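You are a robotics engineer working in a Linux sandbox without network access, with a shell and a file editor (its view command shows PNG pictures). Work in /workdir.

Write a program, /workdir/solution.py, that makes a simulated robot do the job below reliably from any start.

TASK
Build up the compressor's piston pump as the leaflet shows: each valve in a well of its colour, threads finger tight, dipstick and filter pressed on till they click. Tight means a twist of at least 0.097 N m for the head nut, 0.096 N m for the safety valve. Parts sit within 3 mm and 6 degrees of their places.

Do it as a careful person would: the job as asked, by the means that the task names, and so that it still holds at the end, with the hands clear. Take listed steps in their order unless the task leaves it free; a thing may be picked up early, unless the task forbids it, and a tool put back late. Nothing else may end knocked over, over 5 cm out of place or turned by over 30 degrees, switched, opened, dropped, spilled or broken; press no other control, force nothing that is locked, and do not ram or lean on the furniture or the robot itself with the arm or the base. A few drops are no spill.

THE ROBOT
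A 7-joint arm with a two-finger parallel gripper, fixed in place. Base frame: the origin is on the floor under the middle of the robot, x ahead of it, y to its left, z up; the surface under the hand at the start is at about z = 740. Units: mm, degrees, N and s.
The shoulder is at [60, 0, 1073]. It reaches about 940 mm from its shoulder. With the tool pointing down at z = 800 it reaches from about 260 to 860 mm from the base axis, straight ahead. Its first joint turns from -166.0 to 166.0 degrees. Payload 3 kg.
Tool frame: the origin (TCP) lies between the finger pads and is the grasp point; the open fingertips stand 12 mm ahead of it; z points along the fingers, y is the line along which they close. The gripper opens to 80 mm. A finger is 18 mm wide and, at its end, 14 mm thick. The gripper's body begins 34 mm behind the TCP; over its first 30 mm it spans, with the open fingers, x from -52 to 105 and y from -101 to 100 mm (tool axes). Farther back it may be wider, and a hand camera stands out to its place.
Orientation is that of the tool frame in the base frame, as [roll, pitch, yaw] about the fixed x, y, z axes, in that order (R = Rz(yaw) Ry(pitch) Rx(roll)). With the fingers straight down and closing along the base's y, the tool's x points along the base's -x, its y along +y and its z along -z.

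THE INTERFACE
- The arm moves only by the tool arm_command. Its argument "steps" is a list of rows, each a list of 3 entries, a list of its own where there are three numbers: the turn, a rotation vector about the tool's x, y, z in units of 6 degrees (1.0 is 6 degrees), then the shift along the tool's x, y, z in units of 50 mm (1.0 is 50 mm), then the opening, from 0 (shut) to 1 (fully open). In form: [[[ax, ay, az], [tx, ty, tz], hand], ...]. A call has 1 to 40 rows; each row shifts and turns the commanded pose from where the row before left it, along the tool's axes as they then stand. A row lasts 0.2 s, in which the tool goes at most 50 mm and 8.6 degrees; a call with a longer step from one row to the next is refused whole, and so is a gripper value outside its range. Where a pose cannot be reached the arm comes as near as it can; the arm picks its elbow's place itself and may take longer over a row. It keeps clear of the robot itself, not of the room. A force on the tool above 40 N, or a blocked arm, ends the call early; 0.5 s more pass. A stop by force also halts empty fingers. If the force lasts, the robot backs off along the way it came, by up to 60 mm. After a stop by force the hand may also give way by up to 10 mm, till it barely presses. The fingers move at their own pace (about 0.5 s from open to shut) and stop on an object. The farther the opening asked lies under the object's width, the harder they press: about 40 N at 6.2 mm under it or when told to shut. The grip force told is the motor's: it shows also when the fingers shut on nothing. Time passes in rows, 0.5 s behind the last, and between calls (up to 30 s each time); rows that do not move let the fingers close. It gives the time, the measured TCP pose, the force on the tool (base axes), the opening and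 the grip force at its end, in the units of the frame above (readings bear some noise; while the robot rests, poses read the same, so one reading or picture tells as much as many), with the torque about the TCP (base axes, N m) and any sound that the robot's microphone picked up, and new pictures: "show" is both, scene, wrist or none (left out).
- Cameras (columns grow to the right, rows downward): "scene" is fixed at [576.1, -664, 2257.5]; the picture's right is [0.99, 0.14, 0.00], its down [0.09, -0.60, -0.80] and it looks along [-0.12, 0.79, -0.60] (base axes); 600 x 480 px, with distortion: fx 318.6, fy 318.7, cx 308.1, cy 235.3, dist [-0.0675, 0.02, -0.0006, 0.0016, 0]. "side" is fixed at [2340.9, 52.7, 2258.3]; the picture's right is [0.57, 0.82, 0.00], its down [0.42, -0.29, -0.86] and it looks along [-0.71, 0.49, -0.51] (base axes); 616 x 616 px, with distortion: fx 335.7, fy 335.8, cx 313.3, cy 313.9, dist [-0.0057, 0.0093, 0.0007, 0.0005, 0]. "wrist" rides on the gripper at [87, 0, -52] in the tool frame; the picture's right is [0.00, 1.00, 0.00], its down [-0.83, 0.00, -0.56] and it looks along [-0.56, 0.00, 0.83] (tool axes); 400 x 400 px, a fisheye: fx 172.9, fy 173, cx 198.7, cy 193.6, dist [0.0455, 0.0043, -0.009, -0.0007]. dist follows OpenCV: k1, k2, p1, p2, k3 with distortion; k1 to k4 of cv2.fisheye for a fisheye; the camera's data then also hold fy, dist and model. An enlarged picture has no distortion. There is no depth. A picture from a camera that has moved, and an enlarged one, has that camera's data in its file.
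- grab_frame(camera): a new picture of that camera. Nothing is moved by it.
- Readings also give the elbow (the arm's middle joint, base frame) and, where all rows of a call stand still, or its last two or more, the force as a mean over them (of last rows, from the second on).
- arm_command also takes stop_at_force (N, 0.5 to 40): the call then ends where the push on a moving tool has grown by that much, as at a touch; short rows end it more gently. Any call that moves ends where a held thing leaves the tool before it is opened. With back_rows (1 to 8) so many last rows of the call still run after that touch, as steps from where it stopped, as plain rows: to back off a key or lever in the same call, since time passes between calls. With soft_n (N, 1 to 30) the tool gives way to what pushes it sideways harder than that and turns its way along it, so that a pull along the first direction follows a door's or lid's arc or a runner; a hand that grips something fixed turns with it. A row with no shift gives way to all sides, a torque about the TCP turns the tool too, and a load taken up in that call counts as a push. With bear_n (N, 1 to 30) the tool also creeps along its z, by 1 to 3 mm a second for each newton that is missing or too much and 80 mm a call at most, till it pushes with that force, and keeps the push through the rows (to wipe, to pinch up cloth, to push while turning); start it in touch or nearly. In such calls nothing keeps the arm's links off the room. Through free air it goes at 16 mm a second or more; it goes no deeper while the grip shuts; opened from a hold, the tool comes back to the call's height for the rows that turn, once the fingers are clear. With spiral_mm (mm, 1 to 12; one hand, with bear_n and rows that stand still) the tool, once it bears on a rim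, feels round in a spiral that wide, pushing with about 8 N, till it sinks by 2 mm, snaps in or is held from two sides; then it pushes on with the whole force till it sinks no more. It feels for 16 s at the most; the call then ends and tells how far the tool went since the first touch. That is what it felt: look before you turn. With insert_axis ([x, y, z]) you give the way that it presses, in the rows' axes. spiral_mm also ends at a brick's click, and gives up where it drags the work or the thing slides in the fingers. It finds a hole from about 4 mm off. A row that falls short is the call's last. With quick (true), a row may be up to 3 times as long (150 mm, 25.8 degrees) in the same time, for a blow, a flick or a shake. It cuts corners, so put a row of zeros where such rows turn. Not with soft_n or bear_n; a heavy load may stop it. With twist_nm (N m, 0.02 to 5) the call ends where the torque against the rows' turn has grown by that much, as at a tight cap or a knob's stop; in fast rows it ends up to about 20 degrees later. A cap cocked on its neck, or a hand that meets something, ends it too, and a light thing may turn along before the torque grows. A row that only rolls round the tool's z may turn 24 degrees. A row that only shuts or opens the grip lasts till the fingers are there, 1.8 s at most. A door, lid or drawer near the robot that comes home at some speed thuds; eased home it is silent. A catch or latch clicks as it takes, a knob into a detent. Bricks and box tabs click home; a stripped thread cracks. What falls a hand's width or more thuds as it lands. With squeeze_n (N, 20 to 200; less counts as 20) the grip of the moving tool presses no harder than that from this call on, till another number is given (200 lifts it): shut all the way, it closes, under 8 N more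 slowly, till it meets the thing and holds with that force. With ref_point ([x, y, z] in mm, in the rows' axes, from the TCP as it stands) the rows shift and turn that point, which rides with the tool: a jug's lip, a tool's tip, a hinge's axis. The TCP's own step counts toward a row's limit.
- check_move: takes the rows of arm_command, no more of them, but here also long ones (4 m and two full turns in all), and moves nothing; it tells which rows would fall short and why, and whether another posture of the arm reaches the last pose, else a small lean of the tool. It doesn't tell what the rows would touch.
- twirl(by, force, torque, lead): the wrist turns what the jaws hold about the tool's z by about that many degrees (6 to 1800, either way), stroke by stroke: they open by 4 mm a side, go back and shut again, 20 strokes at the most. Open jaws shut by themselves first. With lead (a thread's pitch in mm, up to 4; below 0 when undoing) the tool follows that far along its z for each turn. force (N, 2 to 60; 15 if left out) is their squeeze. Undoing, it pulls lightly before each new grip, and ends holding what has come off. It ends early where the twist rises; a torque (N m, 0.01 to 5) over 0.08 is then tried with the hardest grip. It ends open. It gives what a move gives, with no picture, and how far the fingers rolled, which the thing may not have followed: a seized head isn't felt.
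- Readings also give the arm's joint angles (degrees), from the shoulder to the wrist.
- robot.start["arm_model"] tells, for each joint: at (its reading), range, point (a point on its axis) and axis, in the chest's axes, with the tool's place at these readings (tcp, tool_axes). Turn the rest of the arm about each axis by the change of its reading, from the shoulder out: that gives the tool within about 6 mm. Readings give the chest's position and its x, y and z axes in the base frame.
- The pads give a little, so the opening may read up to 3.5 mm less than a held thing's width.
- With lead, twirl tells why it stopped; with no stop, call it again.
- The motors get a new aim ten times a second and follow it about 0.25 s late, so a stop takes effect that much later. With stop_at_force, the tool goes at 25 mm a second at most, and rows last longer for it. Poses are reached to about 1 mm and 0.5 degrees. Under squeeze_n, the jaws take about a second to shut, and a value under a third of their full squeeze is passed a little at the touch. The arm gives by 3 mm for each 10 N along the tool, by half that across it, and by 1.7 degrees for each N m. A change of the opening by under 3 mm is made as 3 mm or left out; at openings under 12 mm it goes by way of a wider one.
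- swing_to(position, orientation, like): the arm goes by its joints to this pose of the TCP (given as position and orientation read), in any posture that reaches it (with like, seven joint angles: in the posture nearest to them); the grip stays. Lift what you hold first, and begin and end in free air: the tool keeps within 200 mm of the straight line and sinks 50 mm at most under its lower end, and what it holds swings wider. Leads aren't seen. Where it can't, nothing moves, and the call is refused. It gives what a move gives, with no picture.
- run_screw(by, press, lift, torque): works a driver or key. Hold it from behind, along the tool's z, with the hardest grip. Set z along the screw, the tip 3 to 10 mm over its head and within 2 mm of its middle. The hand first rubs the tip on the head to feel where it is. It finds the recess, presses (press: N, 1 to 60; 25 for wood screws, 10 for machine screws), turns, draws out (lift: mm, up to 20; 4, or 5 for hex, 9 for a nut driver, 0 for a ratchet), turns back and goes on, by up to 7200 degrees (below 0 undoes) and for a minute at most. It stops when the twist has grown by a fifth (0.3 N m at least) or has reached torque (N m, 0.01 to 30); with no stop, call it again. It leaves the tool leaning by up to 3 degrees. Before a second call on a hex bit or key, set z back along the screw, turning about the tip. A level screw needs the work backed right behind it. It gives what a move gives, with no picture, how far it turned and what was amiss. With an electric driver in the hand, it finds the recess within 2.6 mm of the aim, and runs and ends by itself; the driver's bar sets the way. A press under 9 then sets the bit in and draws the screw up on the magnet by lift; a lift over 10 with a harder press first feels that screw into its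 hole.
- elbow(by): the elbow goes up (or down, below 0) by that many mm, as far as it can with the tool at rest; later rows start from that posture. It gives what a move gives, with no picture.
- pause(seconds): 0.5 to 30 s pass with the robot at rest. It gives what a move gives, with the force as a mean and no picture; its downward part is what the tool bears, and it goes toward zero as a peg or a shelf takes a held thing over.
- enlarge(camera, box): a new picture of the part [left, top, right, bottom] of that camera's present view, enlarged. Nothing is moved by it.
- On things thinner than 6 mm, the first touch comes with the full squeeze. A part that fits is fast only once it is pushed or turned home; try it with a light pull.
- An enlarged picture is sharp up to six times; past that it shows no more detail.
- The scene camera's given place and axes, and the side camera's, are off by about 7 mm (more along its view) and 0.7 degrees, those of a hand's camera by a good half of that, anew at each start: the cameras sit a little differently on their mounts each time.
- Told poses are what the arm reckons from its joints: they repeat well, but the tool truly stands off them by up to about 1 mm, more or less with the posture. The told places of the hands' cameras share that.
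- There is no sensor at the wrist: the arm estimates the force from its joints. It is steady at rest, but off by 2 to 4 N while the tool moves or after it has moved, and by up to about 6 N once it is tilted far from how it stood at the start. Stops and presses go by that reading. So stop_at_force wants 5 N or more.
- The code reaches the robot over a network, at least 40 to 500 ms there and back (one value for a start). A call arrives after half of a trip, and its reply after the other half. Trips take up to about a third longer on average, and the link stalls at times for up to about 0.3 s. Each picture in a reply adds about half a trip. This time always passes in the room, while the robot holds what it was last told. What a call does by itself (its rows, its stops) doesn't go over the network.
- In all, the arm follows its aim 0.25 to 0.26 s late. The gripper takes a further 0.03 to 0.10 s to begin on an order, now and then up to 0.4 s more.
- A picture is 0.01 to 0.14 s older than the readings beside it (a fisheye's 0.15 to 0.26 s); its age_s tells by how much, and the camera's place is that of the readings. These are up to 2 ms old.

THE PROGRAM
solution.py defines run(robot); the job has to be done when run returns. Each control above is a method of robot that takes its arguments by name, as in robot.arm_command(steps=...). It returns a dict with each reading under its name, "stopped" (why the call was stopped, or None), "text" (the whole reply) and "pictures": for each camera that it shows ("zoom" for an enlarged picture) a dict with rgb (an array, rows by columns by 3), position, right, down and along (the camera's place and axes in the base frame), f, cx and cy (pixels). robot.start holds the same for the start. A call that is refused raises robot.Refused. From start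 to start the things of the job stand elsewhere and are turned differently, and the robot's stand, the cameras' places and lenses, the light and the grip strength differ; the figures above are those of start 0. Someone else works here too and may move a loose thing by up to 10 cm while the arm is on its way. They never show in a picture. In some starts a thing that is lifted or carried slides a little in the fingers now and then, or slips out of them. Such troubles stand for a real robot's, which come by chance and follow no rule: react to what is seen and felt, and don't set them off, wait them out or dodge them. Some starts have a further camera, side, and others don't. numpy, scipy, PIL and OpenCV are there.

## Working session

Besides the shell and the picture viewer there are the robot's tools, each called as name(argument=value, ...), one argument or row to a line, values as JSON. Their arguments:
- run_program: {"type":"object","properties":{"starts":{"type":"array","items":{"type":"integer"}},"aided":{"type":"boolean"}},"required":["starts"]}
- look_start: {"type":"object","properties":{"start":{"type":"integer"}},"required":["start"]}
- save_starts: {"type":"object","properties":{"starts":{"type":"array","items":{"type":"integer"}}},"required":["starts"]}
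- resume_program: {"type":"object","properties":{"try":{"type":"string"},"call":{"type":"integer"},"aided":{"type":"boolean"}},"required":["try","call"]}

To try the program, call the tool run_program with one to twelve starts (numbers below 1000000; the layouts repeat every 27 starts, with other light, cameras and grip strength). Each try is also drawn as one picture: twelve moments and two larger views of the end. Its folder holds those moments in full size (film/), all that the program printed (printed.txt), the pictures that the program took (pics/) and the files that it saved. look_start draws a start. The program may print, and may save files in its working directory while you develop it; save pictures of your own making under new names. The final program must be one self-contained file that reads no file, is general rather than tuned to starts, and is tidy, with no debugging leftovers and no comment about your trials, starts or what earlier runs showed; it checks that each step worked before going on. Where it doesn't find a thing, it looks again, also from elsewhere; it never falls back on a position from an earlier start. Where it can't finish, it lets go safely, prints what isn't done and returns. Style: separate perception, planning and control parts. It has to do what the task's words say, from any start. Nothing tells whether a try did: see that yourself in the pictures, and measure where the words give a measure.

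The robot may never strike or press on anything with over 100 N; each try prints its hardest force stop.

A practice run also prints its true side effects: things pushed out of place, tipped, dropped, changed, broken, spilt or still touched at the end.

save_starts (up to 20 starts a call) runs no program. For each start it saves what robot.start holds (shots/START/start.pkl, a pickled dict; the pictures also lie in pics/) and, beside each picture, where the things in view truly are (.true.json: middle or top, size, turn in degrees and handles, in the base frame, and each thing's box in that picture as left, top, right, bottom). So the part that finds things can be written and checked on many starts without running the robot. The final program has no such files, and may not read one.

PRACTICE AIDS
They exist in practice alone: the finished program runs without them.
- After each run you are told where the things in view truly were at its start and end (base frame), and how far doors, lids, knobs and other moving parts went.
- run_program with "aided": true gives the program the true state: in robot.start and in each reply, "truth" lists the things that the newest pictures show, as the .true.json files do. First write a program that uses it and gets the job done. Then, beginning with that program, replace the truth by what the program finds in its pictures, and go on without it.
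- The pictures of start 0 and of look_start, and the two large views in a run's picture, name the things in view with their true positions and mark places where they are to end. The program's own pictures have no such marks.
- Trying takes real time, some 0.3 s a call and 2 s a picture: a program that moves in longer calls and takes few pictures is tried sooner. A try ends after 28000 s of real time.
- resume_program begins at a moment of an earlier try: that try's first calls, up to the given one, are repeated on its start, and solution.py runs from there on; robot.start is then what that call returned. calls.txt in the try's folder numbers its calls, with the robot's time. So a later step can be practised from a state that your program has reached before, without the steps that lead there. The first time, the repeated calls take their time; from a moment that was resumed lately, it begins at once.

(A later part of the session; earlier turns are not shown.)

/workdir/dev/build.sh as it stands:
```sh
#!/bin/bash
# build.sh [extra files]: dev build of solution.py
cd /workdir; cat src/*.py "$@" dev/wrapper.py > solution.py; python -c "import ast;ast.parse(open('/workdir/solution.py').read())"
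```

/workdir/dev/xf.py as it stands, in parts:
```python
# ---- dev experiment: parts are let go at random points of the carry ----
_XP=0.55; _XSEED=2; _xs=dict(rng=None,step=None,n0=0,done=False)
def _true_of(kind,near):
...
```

```bash
cd /workdir && cat dev/mo.py dev/mos.py; cat src/d_z_scene.py
```

```text
"replays the close studies of strays"
from sc import *
import os
def cases(r):
    P,log=runpics(r); wide=[p for p in P if np.allclose(log[p.n]['args']['box'],Scout.WIDE)]
    first=next(k for k,e in enumerate(log) if any(t[0]=='pumpag' for t in e.get('tags',[])))
    colour=bench_colour([p for p in wide if p.n<first]); scenes=[n for n,e in enumerate(log) if any(k=='scene' for k,v in e.get('tags',[]))]; conf=[]; seen=[]
    for n,e in enumerate(log):
        for k,v in e.get('tags',[]):
            if k=='confirm': conf.append(v)
            if k=='studied':
                pics=[p for p in P if n-4<=p.n<=n and 'confirm' not in p.tags and p not in wide]
                nxt=next((m for m in scenes if m>=n),None)
                if len(pics)<2 or nxt is None: continue
                kind=KN[v['kind']]; mid=Body(kind.shape,Pose(*v['pose'])).middle
                if any(kk is kind and np.linalg.norm(m-mid)<12 and n-nn<400 for kk,m,nn in seen): continue
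                seen.append((kind,mid,n))
                c=min((c for c in conf[-40:] if c['kind']==v['kind']),key=lambda c:np.linalg.norm(c['at']-mid))
                try: sc,_,steps=at(r,nxt)
                except Exception: continue
                sc.colour=colour; sc.loose=[o for o in sc.loose if not(o.kind is kind and np.linalg.norm(o.middle-mid)<12)]
                T=[t for p in pics for t in p.truth or [] if t['name'].split()[-1]==kind.name.split()[-1] and ('valve' not in kind.name or t['name'][0]=={'b':'i','r':'d','s':'s'}[kind.name[0]])] if 'plate' not in kind.name else [t for p in pics for t in p.truth or [] if t['name']=='valve plate']
                t=min(T,key=lambda t:np.linalg.norm(t['centre']-mid),default=None)
                yield dict(r=r,n=n,kind=kind,pics=pics,level=c['level'],near=mid,sc=sc,fit=v['fit'],t=t)
def job(r):
    out=[]
    for c in cases(r):
        if ONLY and not ONLY(c): continue
        views=[View(p,c['sc'].colour,c['sc'].level) for p in c['pics']]; t0=time.time()
        fit,th=make_out(c['kind'],c['kind'].looks,views,c['level'],c['near'],c['sc'])
        t=c['t']; old=t and np.linalg.norm(t['centre']-c['near']); err=t and th and np.linalg.norm(t['centre']-th.middle)
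        out.append((r,c['n'],c['kind'].name,c['fit'],fit,old,err,t and t['tilt'],th and th.pose.tilt,(c['sc'].pump.pose.inverse()@c['near']).round(),time.time()-t0))
    return out
ONLY=None
if __name__=='__main__':
    from multiprocessing import Pool
    R=[d.split('/')[-1].replace('_start','.') for a in sys.argv[2:] for d in sorted(glob.glob(f'../runs/{a}*'))]
    with Pool(2) as p: O=[x for o in p.map(job,R,1) for x in o]
    pickle.dump(O,open(sys.argv[1],'wb'))
import pickle,sys,numpy as np
O=pickle.load(open(sys.argv[1],'rb')); f=lambda v:'  -' if v is None else '%3.0f'%v
T=[o for o in O if o[5] is not None and min(o[5],o[6] if o[6] is not None else 99)<7]; F=[o for o in O if not any(o is t for t in T)]
print(len(T),'true',len(F),'false; cpu',np.mean([o[-1] for o in O]).round(1))
for o in sorted(T,key=lambda o:o[4])[:int(sys.argv[2])]: print('T',*o[:3],'%.2f>%.2f'%o[3:5],'err %.1f>%.1f'%(o[5],o[6] if o[6] is not None else 99),'tilt',f(o[7]),f(o[8]),o[9])
for o in sorted(F,key=lambda o:-o[4])[:int(sys.argv[3])]: print('F',*o[:3],'%.2f>%.2f'%o[3:5],'err',f(o[5]),f(o[6]),'tilt',f(o[8]),o[9])


@dataclass(eq=False)
class Thing(Body):
    kind: Kind

    def measure(self, pictures, reach, yaw, others, tilt=0.0):
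        """Fits the thing's edges, on the level unless it may tilt. Returns pose and agreement."""
        if self.kind.period == ROUND and abs(self.pose.R[2, 2]) > 0.99:
            yaw = 0
        return locate(self, pictures, (reach, reach, tilt / 3, tilt, tilt, yaw), others, Pose(self.middle))

    def check_ends(self, pictures):
        """Turns a nut's pose over if close pictures show that its countersink is at the other end."""
        over, votes = Pose(10 * Z, turn(180 * X)), []
        for picture in pictures if self.kind is NUT_KIND else ():
            pose = refine(Body(NUT_OUTSIDE, self.pose), [picture], (0.5, 0.5, 0.5, 3, 3, 3))[0]
            for end, is_underside in ((pose, True), (pose @ over, False)):
                if unit(end.p - picture.camera.p) @ end.R[:, 2] > 0.55:
                    pixels = picture.project(end @ np.array([circle(4.7, 0), circle(5.4, 0)]))
                    inner, outer = np.log(sample(picture.smooth, pixels) + 20)
                    votes.append(is_underside != (np.median(np.abs(inner - outer).mean(1)) > 0.13))
        is_wrong = sum(votes) > len(votes) / 2
        if is_wrong:
            self.pose = self.pose @ over
        return is_wrong


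def make_out(kind, looks, views, level, near, scene):
    """How well a further thing of this kind fits these views near a point, and the thing as it fits best.

    In one view it is taken to rest at the level; in several it may also lean, or lie higher.
    """
    pictures, rated = [view.picture for view in views], []

    def rate(look, guess, tilt):
        thing, spin = Thing(kind.shape, guess, kind), 30 if look.period == 60 else max(5, 300 / look.size)
        thing.pose, agreement = thing.measure(pictures, 3, spin, scene.bodies(), tilt)
        is_possible = thing.middle[2] > level - 4.5 and not scene.rules_out(thing)
        return is_possible * agreement * likeness_in(views, look, thing.pose) * (0.9 if tilt else 1), thing, look

    for look in looks:
        def is_open(points):
            return ((apart(points, near) < look.size / 2 + 20)
                    & ~scene.covers(points + 3 * Z, pictures[0].camera.p))
        yaws = range(0, 360, 45 if look.size < 25 else 180) if look.period == 360 else [0]
        for _, seen in views[0].spot(look, level, 1, is_open):
            frame = seen @ look.resting.inverse()
            guesses = [frame @ Pose.level((0, 0, 0), yaw) @ look.resting for yaw in yaws]
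            resting = [rate(look, guess, 0) for guess in guesses]
            rated += resting
            if len(views) > 1:
                best = sorted(zip(resting, guesses), key=lambda pair: -pair[0][0])[:2]
                rated += [rate(look, settle(views, look, guess), 6) for _, guess in best]
    for _ in range(2 if rated and len(views) > 1 else 0):
        _, thing, look = max(rated, key=lambda entry: entry[0])
        rated.append(rate(look, thing.pose, 12))
    return max(rated, key=lambda entry: entry[0], default=(0.0, None))[:2]


def block_under(valve, view, level):
    """The drilled block in which a safety valve stands, turned as a view shows it."""
    places = dots([valve.pose.p[0]], [valve.pose.p[1]], 0) + np.outer(range(0, 360, 6), Z)
    scores, rated = view.match(BLOCK_LOOK, places, level), []
    for place in places[np.argsort(-scores)[:8]]:
        guess = Body(BLOCK, Pose.level((*place[:2], level), place[2]))
        pose, agreement = refine(guess, [view.picture], (2, 2, 0, 0, 0, 3), [valve])
        rated.append((agreement * likeness_in([view], BLOCK_LOOK, pose), pose))
    return Body(BLOCK, max(rated, key=lambda pair: pair[0])[1])


class Scene:
    """What is known to be where. Its maps have the robot in their middle."""

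    CELL, SIZE = 2.5, 1000

    def __init__(self):
        self.level = 740.0  # the bench's top
        self.colour = None  # the bench's colour
        self.bench = np.zeros((self.SIZE, self.SIZE), np.uint8)  # where the bench has been seen
        self.pump = None
        self.fixtures = [Body(Shape([post(115, 0, 1200)]), Pose(SHOULDER * (1, 1, 0)))]
        self.loose, self.fitted = [], []
        self.strayed = set()  # the kinds of which a thing has fallen or been moved

    def bodies(self, without=None):
        return [body for body in self.fixtures + self.loose + self.fitted if body is not without]

    def of_kind(self, kind):
        return [thing for thing in self.loose if thing.kind is kind]

    def lacks(self, kind):
        return sum(thing.kind is kind for thing in self.loose + self.fitted) < kind.count

    def covers(self, points, eye, without=None):
        """Tells for each point whether a known body stands there, or between it and the eye."""
        return np.any([body.hides(points, eye) for body in self.bodies(without)], axis=0)

    def knows(self, thing, eye):
        """Whether a known thing of the same kind is in line with this one, as seen from the eye."""
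        ray = unit(eye - thing.middle)
        return any(other.kind is thing.kind and np.linalg.norm(np.cross(other.middle - thing.middle, ray)) < 9
                   for other in self.loose + self.fitted)

    def rules_out(self, thing):
        """Whether a thing would be within the pump's body, or is a known one."""
        middle = np.r_[thing.middle[:2], max(thing.middle[2], self.level + 3)]
        return (middle[2] < self.pump.pose.p[2] and self.pump.distance(middle[None])[0] < 0
                or self.knows(thing, middle + Z))

    def displaced_by(self, thing):
        return [other for other in self.loose if thing.distance(other.middle[None])[0] < 0]

    def add(self, thing):
        """Takes in a thing, in place of any that were mere spots on it or that it has knocked away."""
        for other in self.displaced_by(thing):
            self.loose.remove(other)
            if thing.kind in self.strayed:
                self.strayed.add(other.kind)
        self.loose.append(thing)
        if thing.kind in GASKET_KINDS and thing.pose.tilt < 3 and abs(thing.bottom - self.level - 14) < 3:
            self.fixtures.append(Body(GASKET_REST, thing.pose))

    def forget(self, thing):
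        self.loose.remove(thing)
        self.strayed.add(thing.kind)

    def replace(self, shape, *bodies):
        """Puts these fixtures in place of those that have this shape."""
        self.fixtures = [body for body in self.fixtures if body.shape is not shape] + list(bodies)

    def room(self, points, enough, without=None):
        """The least distance from any body to any of these points, up to what is enough."""
        low, high = points.min(0) - enough, points.max(0) + enough
        return min((body.room(points, enough) for body in self.bodies(without)
                    if np.linalg.norm(body.pose.p - np.clip(body.pose.p, low, high)) < body.shape.radius),
                   default=enough)

    def cells(self, points):
        return points[:, :2] / self.CELL + self.SIZE / 2

    def map_bench(self, view):
        pixels = view.picture.centre + dots((-90, 90), (-90, 90), 0)[:, :2]
        cells = self.cells(view.picture.on_level(pixels, self.level))
        warp = cv2.getPerspectiveTransform(np.float32(pixels), np.float32(cells))
        bare = cv2.erode(np.uint8(view.bare), np.ones((5, 5)))
        self.bench |= cv2.warpPerspective(bare, warp, self.bench.shape, flags=cv2.INTER_NEAREST)


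class Relief:
    """Maps of a scene: how high things stand, each made wider by a margin, and the free bench."""

    def __init__(self, scene, without, margin=0.0):
        self.scene, self.heights = scene, np.full(scene.bench.shape, scene.level, np.float32)
        outlines = [body.pose @ solid.skin(8 if solid.is_round else np.inf)
                    for body in scene.bodies(without) for solid in body.shape.solids]
        for points in sorted(outlines, key=lambda points: points[:, 2].max()):
            hull = cv2.convexHull(np.int32(np.round(scene.cells(points))))
            cv2.fillConvexPoly(self.heights, hull, points[:, 2].max())
        is_empty = self.heights < scene.level + 0.5
        bench = cv2.morphologyEx(scene.bench | ~is_empty, cv2.MORPH_CLOSE, np.ones((35, 35)))
        self.free = cv2.distanceTransform(bench * is_empty, cv2.DIST_L2, 3) * scene.CELL
        width = 2 * round(margin / scene.CELL) + 1
        self.heights = cv2.dilate(self.heights, cv2.getStructuringElement(cv2.MORPH_ELLIPSE, (width, width)))

    def read(self, table, points):
        columns, rows = np.int32(np.clip(np.round(self.scene.cells(points)), 0, self.scene.SIZE - 1)).T
        return table[rows, columns]

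    def room(self, points):
        """How far the bare bench extends round each point."""
        return self.read(self.free, points)

    def depth(self, points):
        """How far these points have to be lifted till all are clear."""
        return np.max(self.read(self.heights, points) - points[:, 2])
```

```bash
cd /workdir/dev && time timeout 578 python mo.py mo2.pkl 045 && python mos.py mo2.pkl 14 10
```

```text
116 true 48 false; cpu 4.3
T 045.32 557 head nut 0.24>0.00 err 3.8>3.8 tilt   0   0 [ 56. -20.  47.]
T 045.69 913 filter base 0.37>0.00 err 12.6>1.3 tilt   0   0 [ 182.   -5. -116.]
T 045.31 617 head nut 0.33>0.06 err 3.1>9.8 tilt   0  90 [ 57. -20.  47.]
T 045.38 472 head gasket 0.41>0.41 err 0.7>0.7 tilt   8   8 [ -14.  -78. -107.]
T 045.39 563 blue valve 0.43>0.43 err 1.6>1.5 tilt 101 103 [  80. -101. -102.]
T 045.32 771 head nut 0.50>0.50 err 0.7>0.7 tilt   0   0 [ 121. -175. -107.]
T 045.46 317 blue valve 0.51>0.52 err 0.9>0.9 tilt 101  99 [ 181. -174. -102.]
T 045.32 359 red valve 0.55>0.55 err 0.5>0.5 tilt 101 103 [  89. -162. -102.]
T 045.27 703 head nut 0.55>0.55 err 1.3>1.3 tilt   0   1 [ -96.  143. -106.]
T 045.46 268 blue valve 0.55>0.55 err 1.1>1.1 tilt 180 179 [ 296.   22. -103.]
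T 045.38 254 blue valve 0.56>0.56 err 1.0>1.0 tilt   0   0 [ 264.    1. -105.]
T 045.46 115 filter cover 0.56>0.56 err 0.8>0.8 tilt   0   0 [ 281. -128.  -97.]
T 045.28 355 blue valve 0.56>0.57 err 1.1>1.1 tilt 101 101 [ -16.  -87. -102.]
T 045.36 129 filter cover 0.57>0.57 err 1.3>1.3 tilt   0   0 [184.  63. -97.]
F 045.38 366 red valve 0.61>0.61 err   -   - tilt 180 [ -15. -144. -104.]
F 045.38 736 cylinder head 0.48>0.49 err   9   9 tilt  87 [ 54. 219. -83.]
F 045.38 728 cylinder head 0.35>0.40 err  27  28 tilt 107 [ 58. 199. -85.]
F 045.46 409 blue valve 0.30>0.33 err  38  38 tilt  16 [-18.  12.  10.]
F 045.28 323 blue valve 0.24>0.31 err  35  38 tilt  11 [-14.  11.   7.]
F 045.27 372 red valve 0.30>0.30 err 258 258 tilt  15 [ 24. -15.   7.]
F 045.39 390 blue valve 0.20>0.26 err 189 186 tilt  14 [-21.  10.  11.]
F 045.38 692 cylinder head 0.13>0.25 err 711 714 tilt  92 [-191. -442.  -84.]
F 045.69 335 red valve 0.21>0.24 err 220 221 tilt  33 [-24. -12.   5.]
F 045.39 398 blue valve 0.22>0.22 err 169 170 tilt   5 [25. 13.  8.]
real	7m28.554s
user	13m37.701s
sys	0m10.345s
```

```bash
cd /workdir && sed -i 's/_XSEED=2/_XSEED=3/' dev/xf.py && dev/build.sh dev/xf.py && cp -r src src_old8
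```

```text
(no output)
```

run_program(
  starts=[33,34,35,44,47,48,49,50,52,57,37,41],
  aided=true,
)

```text
start 33: the program ran to its end; ended at 2528 s after 1106 calls; force stops 1, the hardest at 40 N; side effects: none; picture: runs/046_start33/film.png
truly, at the start (base frame, mm): copper gasket middle [163.0, 626.0, 755.0], turned -32.0 degrees; valve plate middle [23.0, 731.0, 745.0], turned 118.0 degrees; delivery valve middle [428.0, 383.0, 747.0], turned 125.0 degrees; delivery valve middle [758.0, 283.0, 747.0], turned -27.0 degrees; intake valve middle [567.0, 452.0, 747.0], turned 119.0 degrees; intake valve middle [468.0, 335.0, 747.0], turned -81.0 degrees; head gasket middle [213.0, 708.0, 755.0], turned -32.0 degrees; cylinder head middle [753.0, 385.0, 767.0], turned -119.0 degrees; pleated element middle [578.0, 588.0, 751.0], turned 116.0 degrees; head nut middle [258.0, 464.0, 745.0], turned 108.0 degrees; head nut middle [268.0, 594.0, 745.0], turned -164.0 degrees; head nut middle [487.0, 634.0, 745.0], turned 8.0 degrees; head nut middle [496.0, 278.0, 745.0], turned -5.0 degrees; pump dipstick middle [341.0, 775.0, 750.0], turned 152.0 degrees; safety valve middle [265.0, 794.0, 793.0], turned -14.0 degrees; filter base middle [602.0, 144.0, 749.0], turned -72.0 degrees
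truly, at the end (base frame, mm): valve plate middle [424.0, 566.0, 859.0], turned -45.0 degrees; delivery valve middle [439.0, 405.0, 747.0], turned 95.0 degrees; delivery valve middle [758.0, 283.0, 747.0], turned -27.0 degrees; intake valve middle [447.0, 561.0, 864.0], turned 111.0 degrees; intake valve middle [424.0, 389.0, 749.0], turned -83.0 degrees; head gasket middle [214.0, 708.0, 755.0], turned -31.0 degrees; cylinder head middle [753.0, 385.0, 767.0], turned -119.0 degrees; pleated element middle [642.0, 377.0, 751.0], turned 101.0 degrees; head nut middle [258.0, 464.0, 745.0], turned 108.0 degrees; head nut middle [268.0, 594.0, 745.0], turned -164.0 degrees; head nut middle [331.0, 417.0, 745.0], turned -87.0 degrees; head nut middle [496.0, 278.0, 745.0], turned -5.0 degrees; pump dipstick middle [493.0, 497.0, 798.0], turned -62.0 degrees; safety valve middle [265.0, 794.0, 793.0], turned -14.0 degrees; filter base middle [602.0, 144.0, 749.0], turned -72.0 degrees; filter cover middle [555.0, 300.0, 754.0], turned 36.0 degrees
The copper gasket: injected.
The valve plate: injected.
The blue valve: injected.
The blue valve: the fingers did not get it.
The blue valve: the fingers did not get it.
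The blue valve: the fingers did not get it.
Stopped: too many calls.
Not done: blue valve, red valve, red valve, head gasket, cylinder head, head nut, head nut, head nut, head nut, safety valve, filter base, filter element, filter cover
cpu 831 s, 1106 calls

start 34: the program ran to its end; ended at 2204 s after 1046 calls; force stops 1, the hardest at 40 N; side effects: none; picture: runs/046_start34/film.png
truly, at the start (base frame, mm): copper gasket middle [106.0, 400.0, 755.0], turned -37.0 degrees; valve plate middle [286.0, 560.0, 745.0], turned -47.0 degrees; delivery valve middle [459.0, 186.0, 747.0], turned 130.0 degrees; delivery valve middle [582.0, 119.0, 747.0], turned -2.0 degrees; intake valve middle [383.0, 240.0, 747.0], turned 128.0 degrees; intake valve middle [653.0, -47.0, 747.0], turned 25.0 degrees; head gasket middle [164.0, 477.0, 755.0], turned -37.0 degrees; cylinder head middle [729.0, 196.0, 767.0], turned -173.0 degrees; pleated element middle [329.0, 216.0, 751.0], turned -53.0 degrees; pump dipstick middle [70.0, 642.0, 750.0], turned 50.0 degrees; safety valve middle [163.0, 658.0, 793.0], turned -54.0 degrees; filter base middle [600.0, 285.0, 749.0], turned 41.0 degrees; filter cover middle [498.0, 80.0, 754.0], turned -75.0 degrees; gasket rest middle [135.0, 439.0, 747.0], turned -37.0 degrees
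truly, at the end (base frame, mm): copper gasket middle [424.0, 354.0, 853.0], turned -45.0 degrees; valve plate middle [425.0, 353.0, 859.0], turned -45.0 degrees; delivery valve middle [402.0, 359.0, 864.0], turned 134.0 degrees; delivery valve middle [430.0, 331.0, 864.0], turned -61.0 degrees; intake valve middle [447.0, 348.0, 864.0], turned 145.0 degrees; intake valve middle [419.0, 376.0, 864.0], turned -135.0 degrees; head gasket middle [425.0, 354.0, 864.0], turned -45.0 degrees; cylinder head middle [425.0, 353.0, 892.0], turned -45.0 degrees; pleated element middle [413.0, 365.0, 923.0], turned -52.0 degrees; head nut middle [371.0, 380.0, 896.0], turned -92.0 degrees; head nut middle [474.0, 331.0, 896.0], turned 179.0 degrees; head nut middle [450.0, 301.0, 896.0], turned -39.0 degrees; pump dipstick middle [493.0, 285.0, 798.0], turned -55.0 degrees; safety valve middle [442.0, 336.0, 918.0], turned -30.0 degrees; filter base middle [413.0, 365.0, 916.0], turned -4.0 degrees; filter cover middle [413.0, 365.0, 926.0], turned -44.0 degrees
The copper gasket: injected.
The dipstick: injected.
The valve plate: injected.
The blue valve: injected.
The red valve: injected.
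The head gasket: injected.
The head gasket: it slipped out of the fingers.
The head nut: injected.
The head nut: injected.
The safety valve: injected.
cpu 333 s, 1046 calls

start 35: the program ran to its end; ended at 1677 s after 763 calls; force stops 0; side effects: none; picture: runs/046_start35/film.png
truly, at the start (base frame, mm): copper gasket middle [-6.0, 560.0, 755.0], turned -45.0 degrees; valve plate middle [160.0, 735.0, 745.0], turned -102.0 degrees; delivery valve middle [141.0, 499.0, 747.0], turned -22.0 degrees; delivery valve middle [446.0, 203.0, 747.0], turned 5.0 degrees; intake valve middle [471.0, 310.0, 747.0], turned 37.0 degrees; intake valve middle [499.0, 164.0, 747.0], turned 108.0 degrees; head gasket middle [62.0, 628.0, 755.0], turned -45.0 degrees; cylinder head middle [603.0, 388.0, 767.0], turned -37.0 degrees; pleated element middle [168.0, 374.0, 751.0], turned 103.0 degrees; head nut middle [286.0, 303.0, 745.0], turned 62.0 degrees; head nut middle [364.0, 318.0, 745.0], turned -26.0 degrees; head nut middle [308.0, 201.0, 745.0], turned -56.0 degrees; head nut middle [308.0, 631.0, 745.0], turned -125.0 degrees; pump dipstick middle [170.0, 590.0, 750.0], turned -174.0 degrees; safety valve middle [-8.0, 716.0, 793.0], turned -44.0 degrees; filter base middle [455.0, 419.0, 749.0], turned 15.0 degrees
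truly, at the end (base frame, mm): copper gasket middle [283.0, 496.0, 853.0], turned -45.0 degrees; valve plate middle [283.0, 495.0, 859.0], turned -45.0 degrees; delivery valve middle [141.0, 499.0, 747.0], turned -22.0 degrees; delivery valve middle [446.0, 203.0, 747.0], turned 5.0 degrees; intake valve middle [308.0, 490.0, 864.0], turned -111.0 degrees; intake valve middle [499.0, 164.0, 747.0], turned 108.0 degrees; head gasket middle [62.0, 628.0, 755.0], turned -45.0 degrees; cylinder head middle [603.0, 388.0, 767.0], turned -37.0 degrees; pleated element middle [168.0, 374.0, 751.0], turned 103.0 degrees; head nut middle [286.0, 303.0, 745.0], turned 62.0 degrees; head nut middle [364.0, 318.0, 745.0], turned -26.0 degrees; head nut middle [308.0, 201.0, 745.0], turned -56.0 degrees; pump dipstick middle [351.0, 427.0, 798.0], turned -41.0 degrees; safety valve middle [-8.0, 716.0, 793.0], turned -44.0 degrees; filter base middle [455.0, 419.0, 749.0], turned 15.0 degrees; filter cover middle [394.0, 251.0, 754.0], turned 155.0 degrees
The copper gasket: injected.
The blue valve: injected.
Stopped: too many calls.
Not done: blue valve, blue valve, red valve, red valve, head gasket, cylinder head, head nut, head nut, head nut, head nut, safety valve, filter base, filter element, filter cover
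cpu 575 s, 763 calls

start 44: the program ran to its end; ended at 2660 s after 1241 calls; force stops 1, the hardest at 40 N; side effects: none; picture: runs/046_start44/film.png
truly, at the start (base frame, mm): copper gasket middle [182.0, 532.0, 755.0], turned -52.0 degrees; valve plate middle [374.0, 618.0, 745.0], turned -54.0 degrees; delivery valve middle [411.0, 255.0, 747.0], turned 161.0 degrees; delivery valve middle [801.0, 252.0, 747.0], turned 174.0 degrees; intake valve middle [461.0, 295.0, 747.0], turned 63.0 degrees; intake valve middle [430.0, 195.0, 747.0], turned 177.0 degrees; head gasket middle [258.0, 590.0, 755.0], turned -52.0 degrees; cylinder head middle [670.0, 318.0, 767.0], turned -87.0 degrees; pleated element middle [576.0, 554.0, 751.0], turned 96.0 degrees; head nut middle [556.0, 477.0, 745.0], turned 135.0 degrees; head nut middle [688.0, 183.0, 745.0], turned 3.0 degrees; pump dipstick middle [254.0, 393.0, 750.0], turned -175.0 degrees; safety valve middle [211.0, 729.0, 793.0], turned -60.0 degrees; filter base middle [493.0, 219.0, 749.0], turned -136.0 degrees; filter cover middle [686.0, 100.0, 754.0], turned -142.0 degrees; gasket rest middle [220.0, 561.0, 747.0], turned -52.0 degrees
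truly, at the end (base frame, mm): valve plate middle [496.0, 424.0, 859.0], turned -45.0 degrees; head gasket middle [495.0, 425.0, 864.0], turned -45.0 degrees; cylinder head middle [495.0, 424.0, 892.0], turned -45.0 degrees; head nut middle [442.0, 450.0, 896.0], turned -28.0 degrees; head nut middle [544.0, 402.0, 896.0], turned 109.0 degrees; head nut middle [521.0, 371.0, 896.0], turned 143.0 degrees; head nut middle [472.0, 474.0, 896.0], turned 103.0 degrees; pump dipstick middle [564.0, 356.0, 798.0], turned -52.0 degrees; safety valve middle [512.0, 407.0, 918.0], turned 15.0 degrees; filter base middle [483.0, 436.0, 916.0], turned -120.0 degrees; filter cover middle [483.0, 436.0, 926.0], turned -113.0 degrees; leaflet middle [791.0, 587.0, 873.0], turned -45.0 degrees; gasket rest middle [220.0, 561.0, 747.0], turned -52.0 degrees
The copper gasket: injected.
The copper gasket: it slipped out of the fingers.
The copper gasket: it slipped out of the fingers.
The copper gasket: it slipped out of the fingers.
The dipstick: injected.
The valve plate: injected.
The cylinder head: injected.
The cylinder head: it is not where it was.
The head nut: injected.
The head nut: it is not where it was.
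The head nut: injected.
The head nut: it slipped out of the fingers.
The head nut: it slipped out of the fingers.
The filter base: injected.
The filter element: it is not where it was.
The filter element: injected.
cpu 839 s, 1241 calls

start 47: the program ran to its end; ended at 2721 s after 1355 calls; force stops 0; side effects: none; picture: runs/046_start47/film.png
truly, at the start (base frame, mm): copper gasket middle [63.0, 574.0, 755.0], turned -49.0 degrees; valve plate middle [352.0, 659.0, 745.0], turned 145.0 degrees; delivery valve middle [251.0, 386.0, 747.0], turned 107.0 degrees; delivery valve middle [482.0, 572.0, 747.0], turned -151.0 degrees; intake valve middle [575.0, 66.0, 747.0], turned 123.0 degrees; intake valve middle [640.0, 381.0, 747.0], turned -53.0 degrees; head gasket middle [135.0, 637.0, 755.0], turned -49.0 degrees; cylinder head middle [602.0, 283.0, 767.0], turned 138.0 degrees; pleated element middle [466.0, 273.0, 751.0], turned 33.0 degrees; head nut middle [197.0, 452.0, 745.0], turned 117.0 degrees; head nut middle [243.0, 439.0, 745.0], turned 56.0 degrees; pump dipstick middle [-74.0, 762.0, 750.0], turned 169.0 degrees; safety valve middle [16.0, 764.0, 793.0], turned -31.0 degrees; filter base middle [280.0, 320.0, 749.0], turned -83.0 degrees; filter cover middle [647.0, 143.0, 754.0], turned 152.0 degrees
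truly, at the end (base frame, mm): copper gasket middle [353.0, 495.0, 853.0], turned 136.0 degrees; valve plate middle [353.0, 496.0, 859.0], turned -45.0 degrees; delivery valve middle [358.0, 472.0, 864.0], turned 70.0 degrees; intake valve middle [376.0, 491.0, 864.0], turned 170.0 degrees; intake valve middle [348.0, 519.0, 864.0], turned 154.0 degrees; head gasket middle [354.0, 495.0, 864.0], turned -45.0 degrees; cylinder head middle [353.0, 496.0, 892.0], turned -45.0 degrees; pleated element middle [341.0, 507.0, 923.0], turned 58.0 degrees; head nut middle [380.0, 442.0, 896.0], turned 22.0 degrees; head nut middle [300.0, 521.0, 896.0], turned 98.0 degrees; head nut middle [403.0, 473.0, 896.0], turned 117.0 degrees; pump dipstick middle [422.0, 427.0, 798.0], turned 40.0 degrees; safety valve middle [370.0, 479.0, 918.0], turned 180.0 degrees; filter base middle [341.0, 508.0, 916.0], turned -53.0 degrees; filter cover middle [341.0, 508.0, 926.0], turned -163.0 degrees; leaflet middle [526.0, 744.0, 873.0], turned -48.0 degrees
The valve plate: it is not where it was.
The copper gasket: injected.
The dipstick: injected.
The valve plate: injected.
The blue valve: injected.
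The blue valve: injected.
The blue valve: it slipped out of the fingers.
The red valve: it is not where it was.
The red valve: injected.
The red valve: injected.
The head gasket: injected.
The head nut: it is not where it was.
The head nut: injected.
The head nut: injected.
The head nut: injected.
The safety valve: injected.
The filter base: injected.
The filter element: injected.
cpu 505 s, 1355 calls

start 48: the program ran to its end; ended at 1811 s after 829 calls; force stops 0; side effects: none; picture: runs/046_start48/film.png
truly, at the start (base frame, mm): copper gasket middle [8.0, 589.0, 755.0], turned -57.0 degrees; valve plate middle [132.0, 769.0, 745.0], turned 142.0 degrees; delivery valve middle [444.0, 412.0, 747.0], turned 151.0 degrees; delivery valve middle [611.0, 284.0, 747.0], turned -88.0 degrees; intake valve middle [456.0, 119.0, 747.0], turned -10.0 degrees; intake valve middle [255.0, 319.0, 747.0], turned 148.0 degrees; head gasket middle [88.0, 642.0, 755.0], turned -57.0 degrees; cylinder head middle [459.0, 282.0, 767.0], turned -178.0 degrees; pleated element middle [188.0, 389.0, 751.0], turned -66.0 degrees; head nut middle [5.0, 491.0, 745.0], turned 34.0 degrees; head nut middle [231.0, 671.0, 745.0], turned -130.0 degrees; head nut middle [298.0, 344.0, 745.0], turned 143.0 degrees; head nut middle [541.0, 477.0, 745.0], turned 130.0 degrees; pump dipstick middle [94.0, 448.0, 750.0], turned -135.0 degrees; safety valve middle [-121.0, 625.0, 793.0], turned -47.0 degrees; filter base middle [349.0, 624.0, 749.0], turned -149.0 degrees
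truly, at the end (base frame, mm): copper gasket middle [283.0, 495.0, 853.0], turned -44.0 degrees; valve plate middle [282.0, 495.0, 859.0], turned -45.0 degrees; delivery valve middle [288.0, 472.0, 867.0], turned 64.0 degrees; delivery valve middle [611.0, 284.0, 747.0], turned -88.0 degrees; intake valve middle [277.0, 519.0, 864.0], turned 55.0 degrees; intake valve middle [306.0, 489.0, 864.0], turned 152.0 degrees; head gasket middle [90.0, 639.0, 755.0], turned -56.0 degrees; cylinder head middle [459.0, 282.0, 767.0], turned -178.0 degrees; pleated element middle [188.0, 389.0, 751.0], turned -66.0 degrees; head nut middle [5.0, 491.0, 745.0], turned 34.0 degrees; head nut middle [298.0, 344.0, 745.0], turned 143.0 degrees; head nut middle [541.0, 477.0, 745.0], turned 130.0 degrees; pump dipstick middle [351.0, 426.0, 798.0], turned 124.0 degrees; safety valve middle [-121.0, 625.0, 793.0], turned -47.0 degrees; filter base middle [349.0, 624.0, 749.0], turned -149.0 degrees; filter cover middle [391.0, 138.0, 754.0], turned -54.0 degrees
The dipstick: injected.
The valve plate: injected.
The blue valve: injected.
The blue valve: injected.
The red valve: injected.
Stopped: too many calls.
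Not done: red valve, red valve, head gasket, cylinder head, head nut, head nut, head nut, head nut, safety valve, filter base, filter element, filter cover
cpu 570 s, 829 calls

start 49: the program ran to its end; ended at 426 s after 300 calls; force stops 0; side effects: twin stick on the floor; picture: runs/046_start49/film.png
truly, at the start (base frame, mm): copper gasket middle [119.0, 529.0, 755.0], turned -53.0 degrees; valve plate middle [331.0, 626.0, 745.0], turned -3.0 degrees; delivery valve middle [545.0, 122.0, 747.0], turned -85.0 degrees; delivery valve middle [580.0, 92.0, 747.0], turned -80.0 degrees; intake valve middle [476.0, 222.0, 747.0], turned 170.0 degrees; intake valve middle [657.0, 143.0, 747.0], turned 156.0 degrees; head gasket middle [196.0, 586.0, 755.0], turned -53.0 degrees; cylinder head middle [632.0, 352.0, 767.0], turned 66.0 degrees; pleated element middle [635.0, 24.0, 751.0], turned 40.0 degrees; head nut middle [295.0, 352.0, 745.0], turned 50.0 degrees; head nut middle [209.0, 465.0, 745.0], turned 179.0 degrees; pump dipstick middle [290.0, 448.0, 750.0], turned -163.0 degrees; safety valve middle [87.0, 702.0, 793.0], turned -83.0 degrees; filter base middle [712.0, 271.0, 749.0], turned -3.0 degrees; filter cover middle [744.0, 16.0, 754.0], turned 113.0 degrees
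truly, at the end (base frame, mm): copper gasket middle [424.0, 424.0, 853.0], turned -45.0 degrees; valve plate middle [331.0, 626.0, 745.0], turned -3.0 degrees; delivery valve middle [545.0, 122.0, 747.0], turned -85.0 degrees; delivery valve middle [580.0, 92.0, 747.0], turned -80.0 degrees; intake valve middle [476.0, 222.0, 747.0], turned 170.0 degrees; intake valve middle [657.0, 143.0, 747.0], turned 156.0 degrees; head gasket middle [196.0, 586.0, 755.0], turned -53.0 degrees; cylinder head middle [632.0, 352.0, 767.0], turned 66.0 degrees; pleated element middle [635.0, 24.0, 751.0], turned 40.0 degrees; head nut middle [616.0, 212.0, 745.0], turned -62.0 degrees; pump dipstick middle [-114.0, 782.0, 10.0], turned -99.0 degrees; safety valve middle [87.0, 702.0, 793.0], turned -83.0 degrees; filter base middle [712.0, 271.0, 749.0], turned -3.0 degrees; filter cover middle [744.0, 16.0, 754.0], turned 113.0 degrees
The dipstick: injected.
The dipstick: the hand cannot get at it.
Stopped: no dipstick was found.
Not done: dipstick, valve plate, blue valve, blue valve, red valve, red valve, head gasket, cylinder head, head nut, head nut, head nut, head nut, safety valve, filter base, filter element, filter cover
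cpu 61 s, 300 calls

start 50: the program ran to its end; ended at 431 s after 245 calls; force stops 0; side effects: twin stick is still touched; picture: runs/046_start50/film.png
truly, at the start (base frame, mm): copper gasket middle [64.0, 561.0, 755.0], turned -43.0 degrees; valve plate middle [285.0, 670.0, 745.0], turned 30.0 degrees; delivery valve middle [373.0, 313.0, 747.0], turned -77.0 degrees; delivery valve middle [404.0, 209.0, 747.0], turned 133.0 degrees; intake valve middle [618.0, 305.0, 747.0], turned -76.0 degrees; intake valve middle [327.0, 355.0, 747.0], turned 124.0 degrees; head gasket middle [129.0, 632.0, 755.0], turned -43.0 degrees; cylinder head middle [711.0, 344.0, 767.0], turned 116.0 degrees; pleated element middle [495.0, 70.0, 751.0], turned -149.0 degrees; pump dipstick middle [1.0, 532.0, 750.0], turned -155.0 degrees; safety valve middle [192.0, 704.0, 793.0], turned -45.0 degrees; filter base middle [505.0, 365.0, 749.0], turned 110.0 degrees; filter cover middle [565.0, 135.0, 754.0], turned -176.0 degrees
truly, at the end (base frame, mm): copper gasket middle [353.0, 495.0, 853.0], turned -45.0 degrees; valve plate middle [715.0, 139.0, 745.0], turned 60.0 degrees; delivery valve middle [373.0, 313.0, 747.0], turned -77.0 degrees; delivery valve middle [404.0, 209.0, 747.0], turned 133.0 degrees; intake valve middle [618.0, 305.0, 747.0], turned -76.0 degrees; intake valve middle [327.0, 355.0, 747.0], turned 124.0 degrees; head gasket middle [129.0, 632.0, 755.0], turned -43.0 degrees; cylinder head middle [711.0, 344.0, 767.0], turned 116.0 degrees; pleated element middle [495.0, 70.0, 751.0], turned -149.0 degrees; head nut middle [601.0, 438.0, 745.0], turned 152.0 degrees; head nut middle [372.0, 646.0, 745.0], turned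 108.0 degrees; head nut middle [499.0, 257.0, 745.0], turned 55.0 degrees; pump dipstick middle [209.0, 451.0, 775.0], turned -49.0 degrees; safety valve middle [192.0, 704.0, 793.0], turned -45.0 degrees; filter base middle [505.0, 365.0, 749.0], turned 110.0 degrees; filter cover middle [565.0, 135.0, 754.0], turned -176.0 degrees
The copper gasket: injected.
The copper gasket: it slipped out of the fingers.
The dipstick: it slipped out of the fingers.
The dipstick: the arm did not get through: it fell short.
The dipstick: the arm did not get through: it fell short.
The dipstick: the arm did not get through: it fell short.
The dipstick: the arm did not get through: it fell short.
The dipstick: the arm did not get through: it fell short.
The dipstick: the arm did not get through: it fell short.
The dipstick: the arm did not get through: it fell short.
The dipstick: the arm did not get through: it fell short.
The dipstick: the arm did not get through: it fell short.
The dipstick: the arm did not get through: it fell short.
The dipstick: the arm did not get through: it fell short.
The dipstick: the arm did not get through: it fell short.
The dipstick: the arm did not get through: it fell short.
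The dipstick: the arm did not get through: it fell short.
The dipstick: the arm did not get through: it fell short.
The dipstick: the arm did not get through: it fell short.
The dipstick: the arm did not get through: it fell short.
The dipstick: the arm did not get through: it fell short.
The dipstick: the arm did not get through: it fell short.
The dipstick: the arm did not get through: it fell short.
The dipstick: the arm did not get through: it fell short.
The dipstick: the arm did not get through: it fell short.
The dipstick: the arm did not get through: it fell short.
The dipstick: the arm did not get through: it fell short.
The dipstick: the arm did not get through: it fell short.
The dipstick: the arm did not get through: it fell short.
The dipstick: the arm did not get through: it fell short.
Stopped: the dipstick could not be fitted.
Not done: dipstick, valve plate, blue valve, blue valve, red valve, red valve, head gasket, cylinder head, head nut, head nut, head nut, head nut, safety valve, filter base, filter element, filter cover
While standing down: the arm did not get through: it fell short.
While standing down: the arm did not get up.
cpu 97 s, 245 calls

start 52: the program ran to its end; ended at 2687 s after 1135 calls; force stops 0; side effects: none; picture: runs/046_start52/film.png
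truly, at the start (base frame, mm): copper gasket middle [-11.0, 651.0, 755.0], turned -41.0 degrees; valve plate middle [181.0, 779.0, 745.0], turned -105.0 degrees; delivery valve middle [87.0, 569.0, 747.0], turned 180.0 degrees; delivery valve middle [607.0, 585.0, 747.0], turned -100.0 degrees; intake valve middle [220.0, 401.0, 747.0], turned -118.0 degrees; intake valve middle [353.0, 303.0, 747.0], turned -125.0 degrees; head gasket middle [52.0, 724.0, 755.0], turned -41.0 degrees; cylinder head middle [521.0, 344.0, 767.0], turned 104.0 degrees; pleated element middle [402.0, 395.0, 751.0], turned -155.0 degrees; head nut middle [386.0, 646.0, 745.0], turned 141.0 degrees; head nut middle [346.0, 669.0, 745.0], turned 56.0 degrees; pump dipstick middle [123.0, 628.0, 750.0], turned 56.0 degrees; safety valve middle [-8.0, 823.0, 793.0], turned -49.0 degrees; filter base middle [93.0, 477.0, 749.0], turned 156.0 degrees; filter cover middle [440.0, 511.0, 754.0], turned 6.0 degrees
truly, at the end (base frame, mm): valve plate middle [283.0, 565.0, 859.0], turned -45.0 degrees; delivery valve middle [608.0, 434.0, 750.0], turned 55.0 degrees; delivery valve middle [288.0, 542.0, 864.0], turned -92.0 degrees; intake valve middle [278.0, 589.0, 864.0], turned 176.0 degrees; intake valve middle [305.0, 560.0, 864.0], turned -87.0 degrees; head gasket middle [52.0, 724.0, 755.0], turned -41.0 degrees; cylinder head middle [521.0, 344.0, 767.0], turned 104.0 degrees; pleated element middle [402.0, 395.0, 751.0], turned -155.0 degrees; head nut middle [635.0, 294.0, 745.0], turned 118.0 degrees; head nut middle [480.0, 214.0, 745.0], turned 60.0 degrees; pump dipstick middle [351.0, 497.0, 798.0], turned -42.0 degrees; safety valve middle [-8.0, 823.0, 793.0], turned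 -49.0 degrees; filter base middle [93.0, 477.0, 749.0], turned 156.0 degrees; filter cover middle [440.0, 511.0, 754.0], turned 6.0 degrees
The copper gasket: injected.
The blue valve: injected.
The blue valve: the fingers did not get it.
The blue valve: something is in the way of the fingers.
The blue valve: injected.
The red valve: injected.
Stopped: too many calls.
Not done: red valve, head gasket, cylinder head, head nut, head nut, head nut, head nut, safety valve, filter base, filter element, filter cover
cpu 884 s, 1135 calls

start 57: the program ran to its end; ended at 3053 s after 1464 calls; force stops 0; side effects: none; picture: runs/046_start57/film.png
truly, at the start (base frame, mm): copper gasket middle [150.0, 497.0, 755.0], turned -50.0 degrees; valve plate middle [290.0, 664.0, 745.0], turned 41.0 degrees; delivery valve middle [418.0, 129.0, 747.0], turned -24.0 degrees; delivery valve middle [565.0, 45.0, 747.0], turned -49.0 degrees; intake valve middle [802.0, 343.0, 747.0], turned 156.0 degrees; intake valve middle [664.0, 225.0, 747.0], turned -130.0 degrees; head gasket middle [223.0, 559.0, 755.0], turned -50.0 degrees; cylinder head middle [489.0, 228.0, 767.0], turned -88.0 degrees; pleated element middle [598.0, 434.0, 751.0], turned -77.0 degrees; head nut middle [268.0, 760.0, 745.0], turned 19.0 degrees; head nut middle [319.0, 215.0, 745.0], turned 137.0 degrees; head nut middle [258.0, 417.0, 745.0], turned -153.0 degrees; head nut middle [241.0, 308.0, 745.0], turned -89.0 degrees; pump dipstick middle [-3.0, 592.0, 750.0], turned -116.0 degrees; safety valve middle [105.0, 675.0, 793.0], turned -45.0 degrees; filter base middle [635.0, 11.0, 749.0], turned -158.0 degrees
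truly, at the end (base frame, mm): copper gasket middle [424.0, 425.0, 853.0], turned -45.0 degrees; valve plate middle [425.0, 425.0, 858.0], turned -45.0 degrees; delivery valve middle [402.0, 430.0, 864.0], turned -3.0 degrees; delivery valve middle [430.0, 402.0, 864.0], turned -14.0 degrees; intake valve middle [448.0, 420.0, 864.0], turned -142.0 degrees; intake valve middle [420.0, 447.0, 864.0], turned -162.0 degrees; head gasket middle [424.0, 424.0, 864.0], turned -45.0 degrees; cylinder head middle [425.0, 424.0, 892.0], turned -45.0 degrees; pleated element middle [413.0, 436.0, 923.0], turned 163.0 degrees; head nut middle [474.0, 402.0, 896.0], turned 114.0 degrees; head nut middle [371.0, 450.0, 896.0], turned 21.0 degrees; head nut middle [450.0, 371.0, 896.0], turned 14.0 degrees; head nut middle [402.0, 474.0, 896.0], turned 94.0 degrees; pump dipstick middle [493.0, 356.0, 798.0], turned 178.0 degrees; safety valve middle [442.0, 407.0, 918.0], turned -180.0 degrees; filter base middle [413.0, 436.0, 916.0], turned -103.0 degrees
The dipstick: it slipped out of the fingers.
The valve plate: injected.
The blue valve: injected.
The blue valve: it is not where it was.
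The blue valve: injected.
The head nut: injected.
The head nut: it slipped out of the fingers.
The head nut: injected.
The safety valve: injected.
The filter base: injected.
The filter element: injected.
The filter cover: injected.
cpu 639 s, 1464 calls

start 37: the program ran to its end; ended at 1018 s after 588 calls; force stops 0; side effects: none; picture: runs/046_start37/film.png
truly, at the start (base frame, mm): copper gasket middle [45.0, 535.0, 755.0], turned -52.0 degrees; valve plate middle [209.0, 713.0, 745.0], turned -20.0 degrees; delivery valve middle [252.0, 425.0, 747.0], turned 12.0 degrees; delivery valve middle [501.0, 166.0, 747.0], turned -165.0 degrees; intake valve middle [450.0, 97.0, 747.0], turned -143.0 degrees; intake valve middle [293.0, 391.0, 747.0], turned 115.0 degrees; head gasket middle [121.0, 594.0, 755.0], turned -52.0 degrees; cylinder head middle [434.0, 275.0, 767.0], turned -100.0 degrees; pleated element middle [680.0, 198.0, 751.0], turned 39.0 degrees; head nut middle [457.0, 148.0, 745.0], turned 67.0 degrees; head nut middle [343.0, 657.0, 745.0], turned 30.0 degrees; pump dipstick middle [21.0, 735.0, 750.0], turned -69.0 degrees; safety valve middle [94.0, 823.0, 793.0], turned -59.0 degrees; filter base middle [518.0, 492.0, 749.0], turned -145.0 degrees; filter cover middle [651.0, 303.0, 754.0], turned 164.0 degrees; gasket rest middle [83.0, 565.0, 747.0], turned -52.0 degrees
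truly, at the end (base frame, mm): copper gasket middle [354.0, 494.0, 853.0], turned -45.0 degrees; valve plate middle [348.0, 516.0, 890.0], turned -38.0 degrees; delivery valve middle [252.0, 425.0, 747.0], turned 12.0 degrees; delivery valve middle [501.0, 166.0, 747.0], turned -165.0 degrees; intake valve middle [450.0, 97.0, 747.0], turned -143.0 degrees; intake valve middle [293.0, 391.0, 747.0], turned 115.0 degrees; head gasket middle [121.0, 594.0, 755.0], turned -52.0 degrees; cylinder head middle [434.0, 275.0, 767.0], turned -100.0 degrees; pleated element middle [680.0, 198.0, 751.0], turned 39.0 degrees; head nut middle [206.0, 477.0, 745.0], turned 33.0 degrees; head nut middle [457.0, 148.0, 745.0], turned 67.0 degrees; head nut middle [213.0, 530.0, 745.0], turned 63.0 degrees; head nut middle [343.0, 657.0, 745.0], turned 30.0 degrees; pump dipstick middle [422.0, 426.0, 798.0], turned -4.0 degrees; safety valve middle [94.0, 823.0, 793.0], turned -59.0 degrees; filter base middle [621.0, 408.0, 749.0], turned -100.0 degrees
The valve plate: injected.
The valve plate: the hand cannot get at it.
Stopped: too many calls.
Not done: valve plate, blue valve, blue valve, red valve, red valve, head gasket, cylinder head, head nut, head nut, head nut, head nut, safety valve, filter base, filter element, filter cover
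cpu 456 s, 588 calls

start 41: the program ran to its end; ended at 1690 s after 789 calls; force stops 0; side effects: twin relief is still touched; picture: runs/046_start41/film.png
truly, at the start (base frame, mm): copper gasket middle [311.0, 494.0, 755.0], turned -97.0 degrees; valve plate middle [553.0, 720.0, 745.0], turned 10.0 degrees; delivery valve middle [298.0, -22.0, 747.0], turned -120.0 degrees; delivery valve middle [633.0, -120.0, 747.0], turned 165.0 degrees; intake valve middle [289.0, 54.0, 747.0], turned -126.0 degrees; intake valve middle [553.0, -267.0, 747.0], turned 6.0 degrees; head gasket middle [407.0, 482.0, 755.0], turned -97.0 degrees; cylinder head middle [344.0, 211.0, 767.0], turned -27.0 degrees; pleated element middle [381.0, -177.0, 751.0], turned -35.0 degrees; head nut middle [384.0, 380.0, 745.0], turned 14.0 degrees; pump dipstick middle [335.0, 661.0, 750.0], turned 157.0 degrees; safety valve middle [506.0, 620.0, 793.0], turned -79.0 degrees; filter base middle [666.0, 205.0, 749.0], turned 178.0 degrees; filter cover middle [565.0, -99.0, 754.0], turned -83.0 degrees
truly, at the end (base frame, mm): copper gasket middle [501.0, 200.0, 853.0], turned -90.0 degrees; valve plate middle [500.0, 201.0, 859.0], turned -90.0 degrees; delivery valve middle [488.0, 220.0, 864.0], turned -135.0 degrees; delivery valve middle [488.0, 180.0, 864.0], turned 170.0 degrees; intake valve middle [513.0, 221.0, 864.0], turned -42.0 degrees; intake valve middle [513.0, 181.0, 864.0], turned 57.0 degrees; head gasket middle [499.0, 200.0, 864.0], turned -90.0 degrees; cylinder head middle [500.0, 200.0, 892.0], turned -90.0 degrees; pleated element middle [381.0, -177.0, 751.0], turned -35.0 degrees; head nut middle [519.0, 149.0, 896.0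], turned -104.0 degrees; head nut middle [481.0, 256.0, 896.0], turned -116.0 degrees; head nut middle [481.0, 144.0, 896.0], turned -42.0 degrees; head nut middle [519.0, 251.0, 896.0], turned 37.0 degrees; pump dipstick middle [500.0, 103.0, 798.0], turned -78.0 degrees; safety valve middle [635.0, 308.0, 957.0], turned -30.0 degrees; filter base middle [666.0, 205.0, 749.0], turned 178.0 degrees
The dipstick: injected.
The valve plate: it slipped out of the fingers.
The valve plate: injected.
The blue valve: injected.
The red valve: injected.
The head gasket: injected.
The safety valve: it is not where it was.
The safety valve: injected.
The safety valve: it has slid too far in the fingers.
The safety valve: the arm did not get through: it fell short.
The safety valve: the arm did not get through: it fell short.
The safety valve: the arm did not get through: it fell short.
The safety valve: the arm did not get through: it fell short.
The safety valve: the arm did not get through: it fell short.
The safety valve: the arm did not get through: it fell short.
The safety valve: the arm did not get through: it fell short.
The safety valve: the arm did not get through: it fell short.
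The safety valve: the arm did not get through: it fell short.
The safety valve: the arm did not get through: it fell short.
The safety valve: the arm did not get through: it fell short.
The safety valve: the arm did not get through: it fell short.
The safety valve: the arm did not get through: it fell short.
The safety valve: the arm did not get through: it fell short.
The safety valve: the arm did not get through: it fell short.
The safety valve: the arm did not get through: it fell short.
The safety valve: the arm did not get through: it fell short.
The safety valve: the arm did not get through: it fell short.
The safety valve: the arm did not get through: it fell short.
The safety valve: the arm did not get through: it fell short.
The safety valve: the arm did not get through: it fell short.
The safety valve: the arm did not get through: it fell short.
The safety valve: the arm did not get through: it fell short.
The safety valve: the arm did not get through: it fell short.
The safety valve: the arm did not get through: it fell short.
Stopped: the safety valve could not be fitted.
Not done: safety valve, filter base, filter element, filter cover
While standing down: the arm did not get through: it fell short.
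While standing down: the arm did not get up.
cpu 348 s, 789 calls
```

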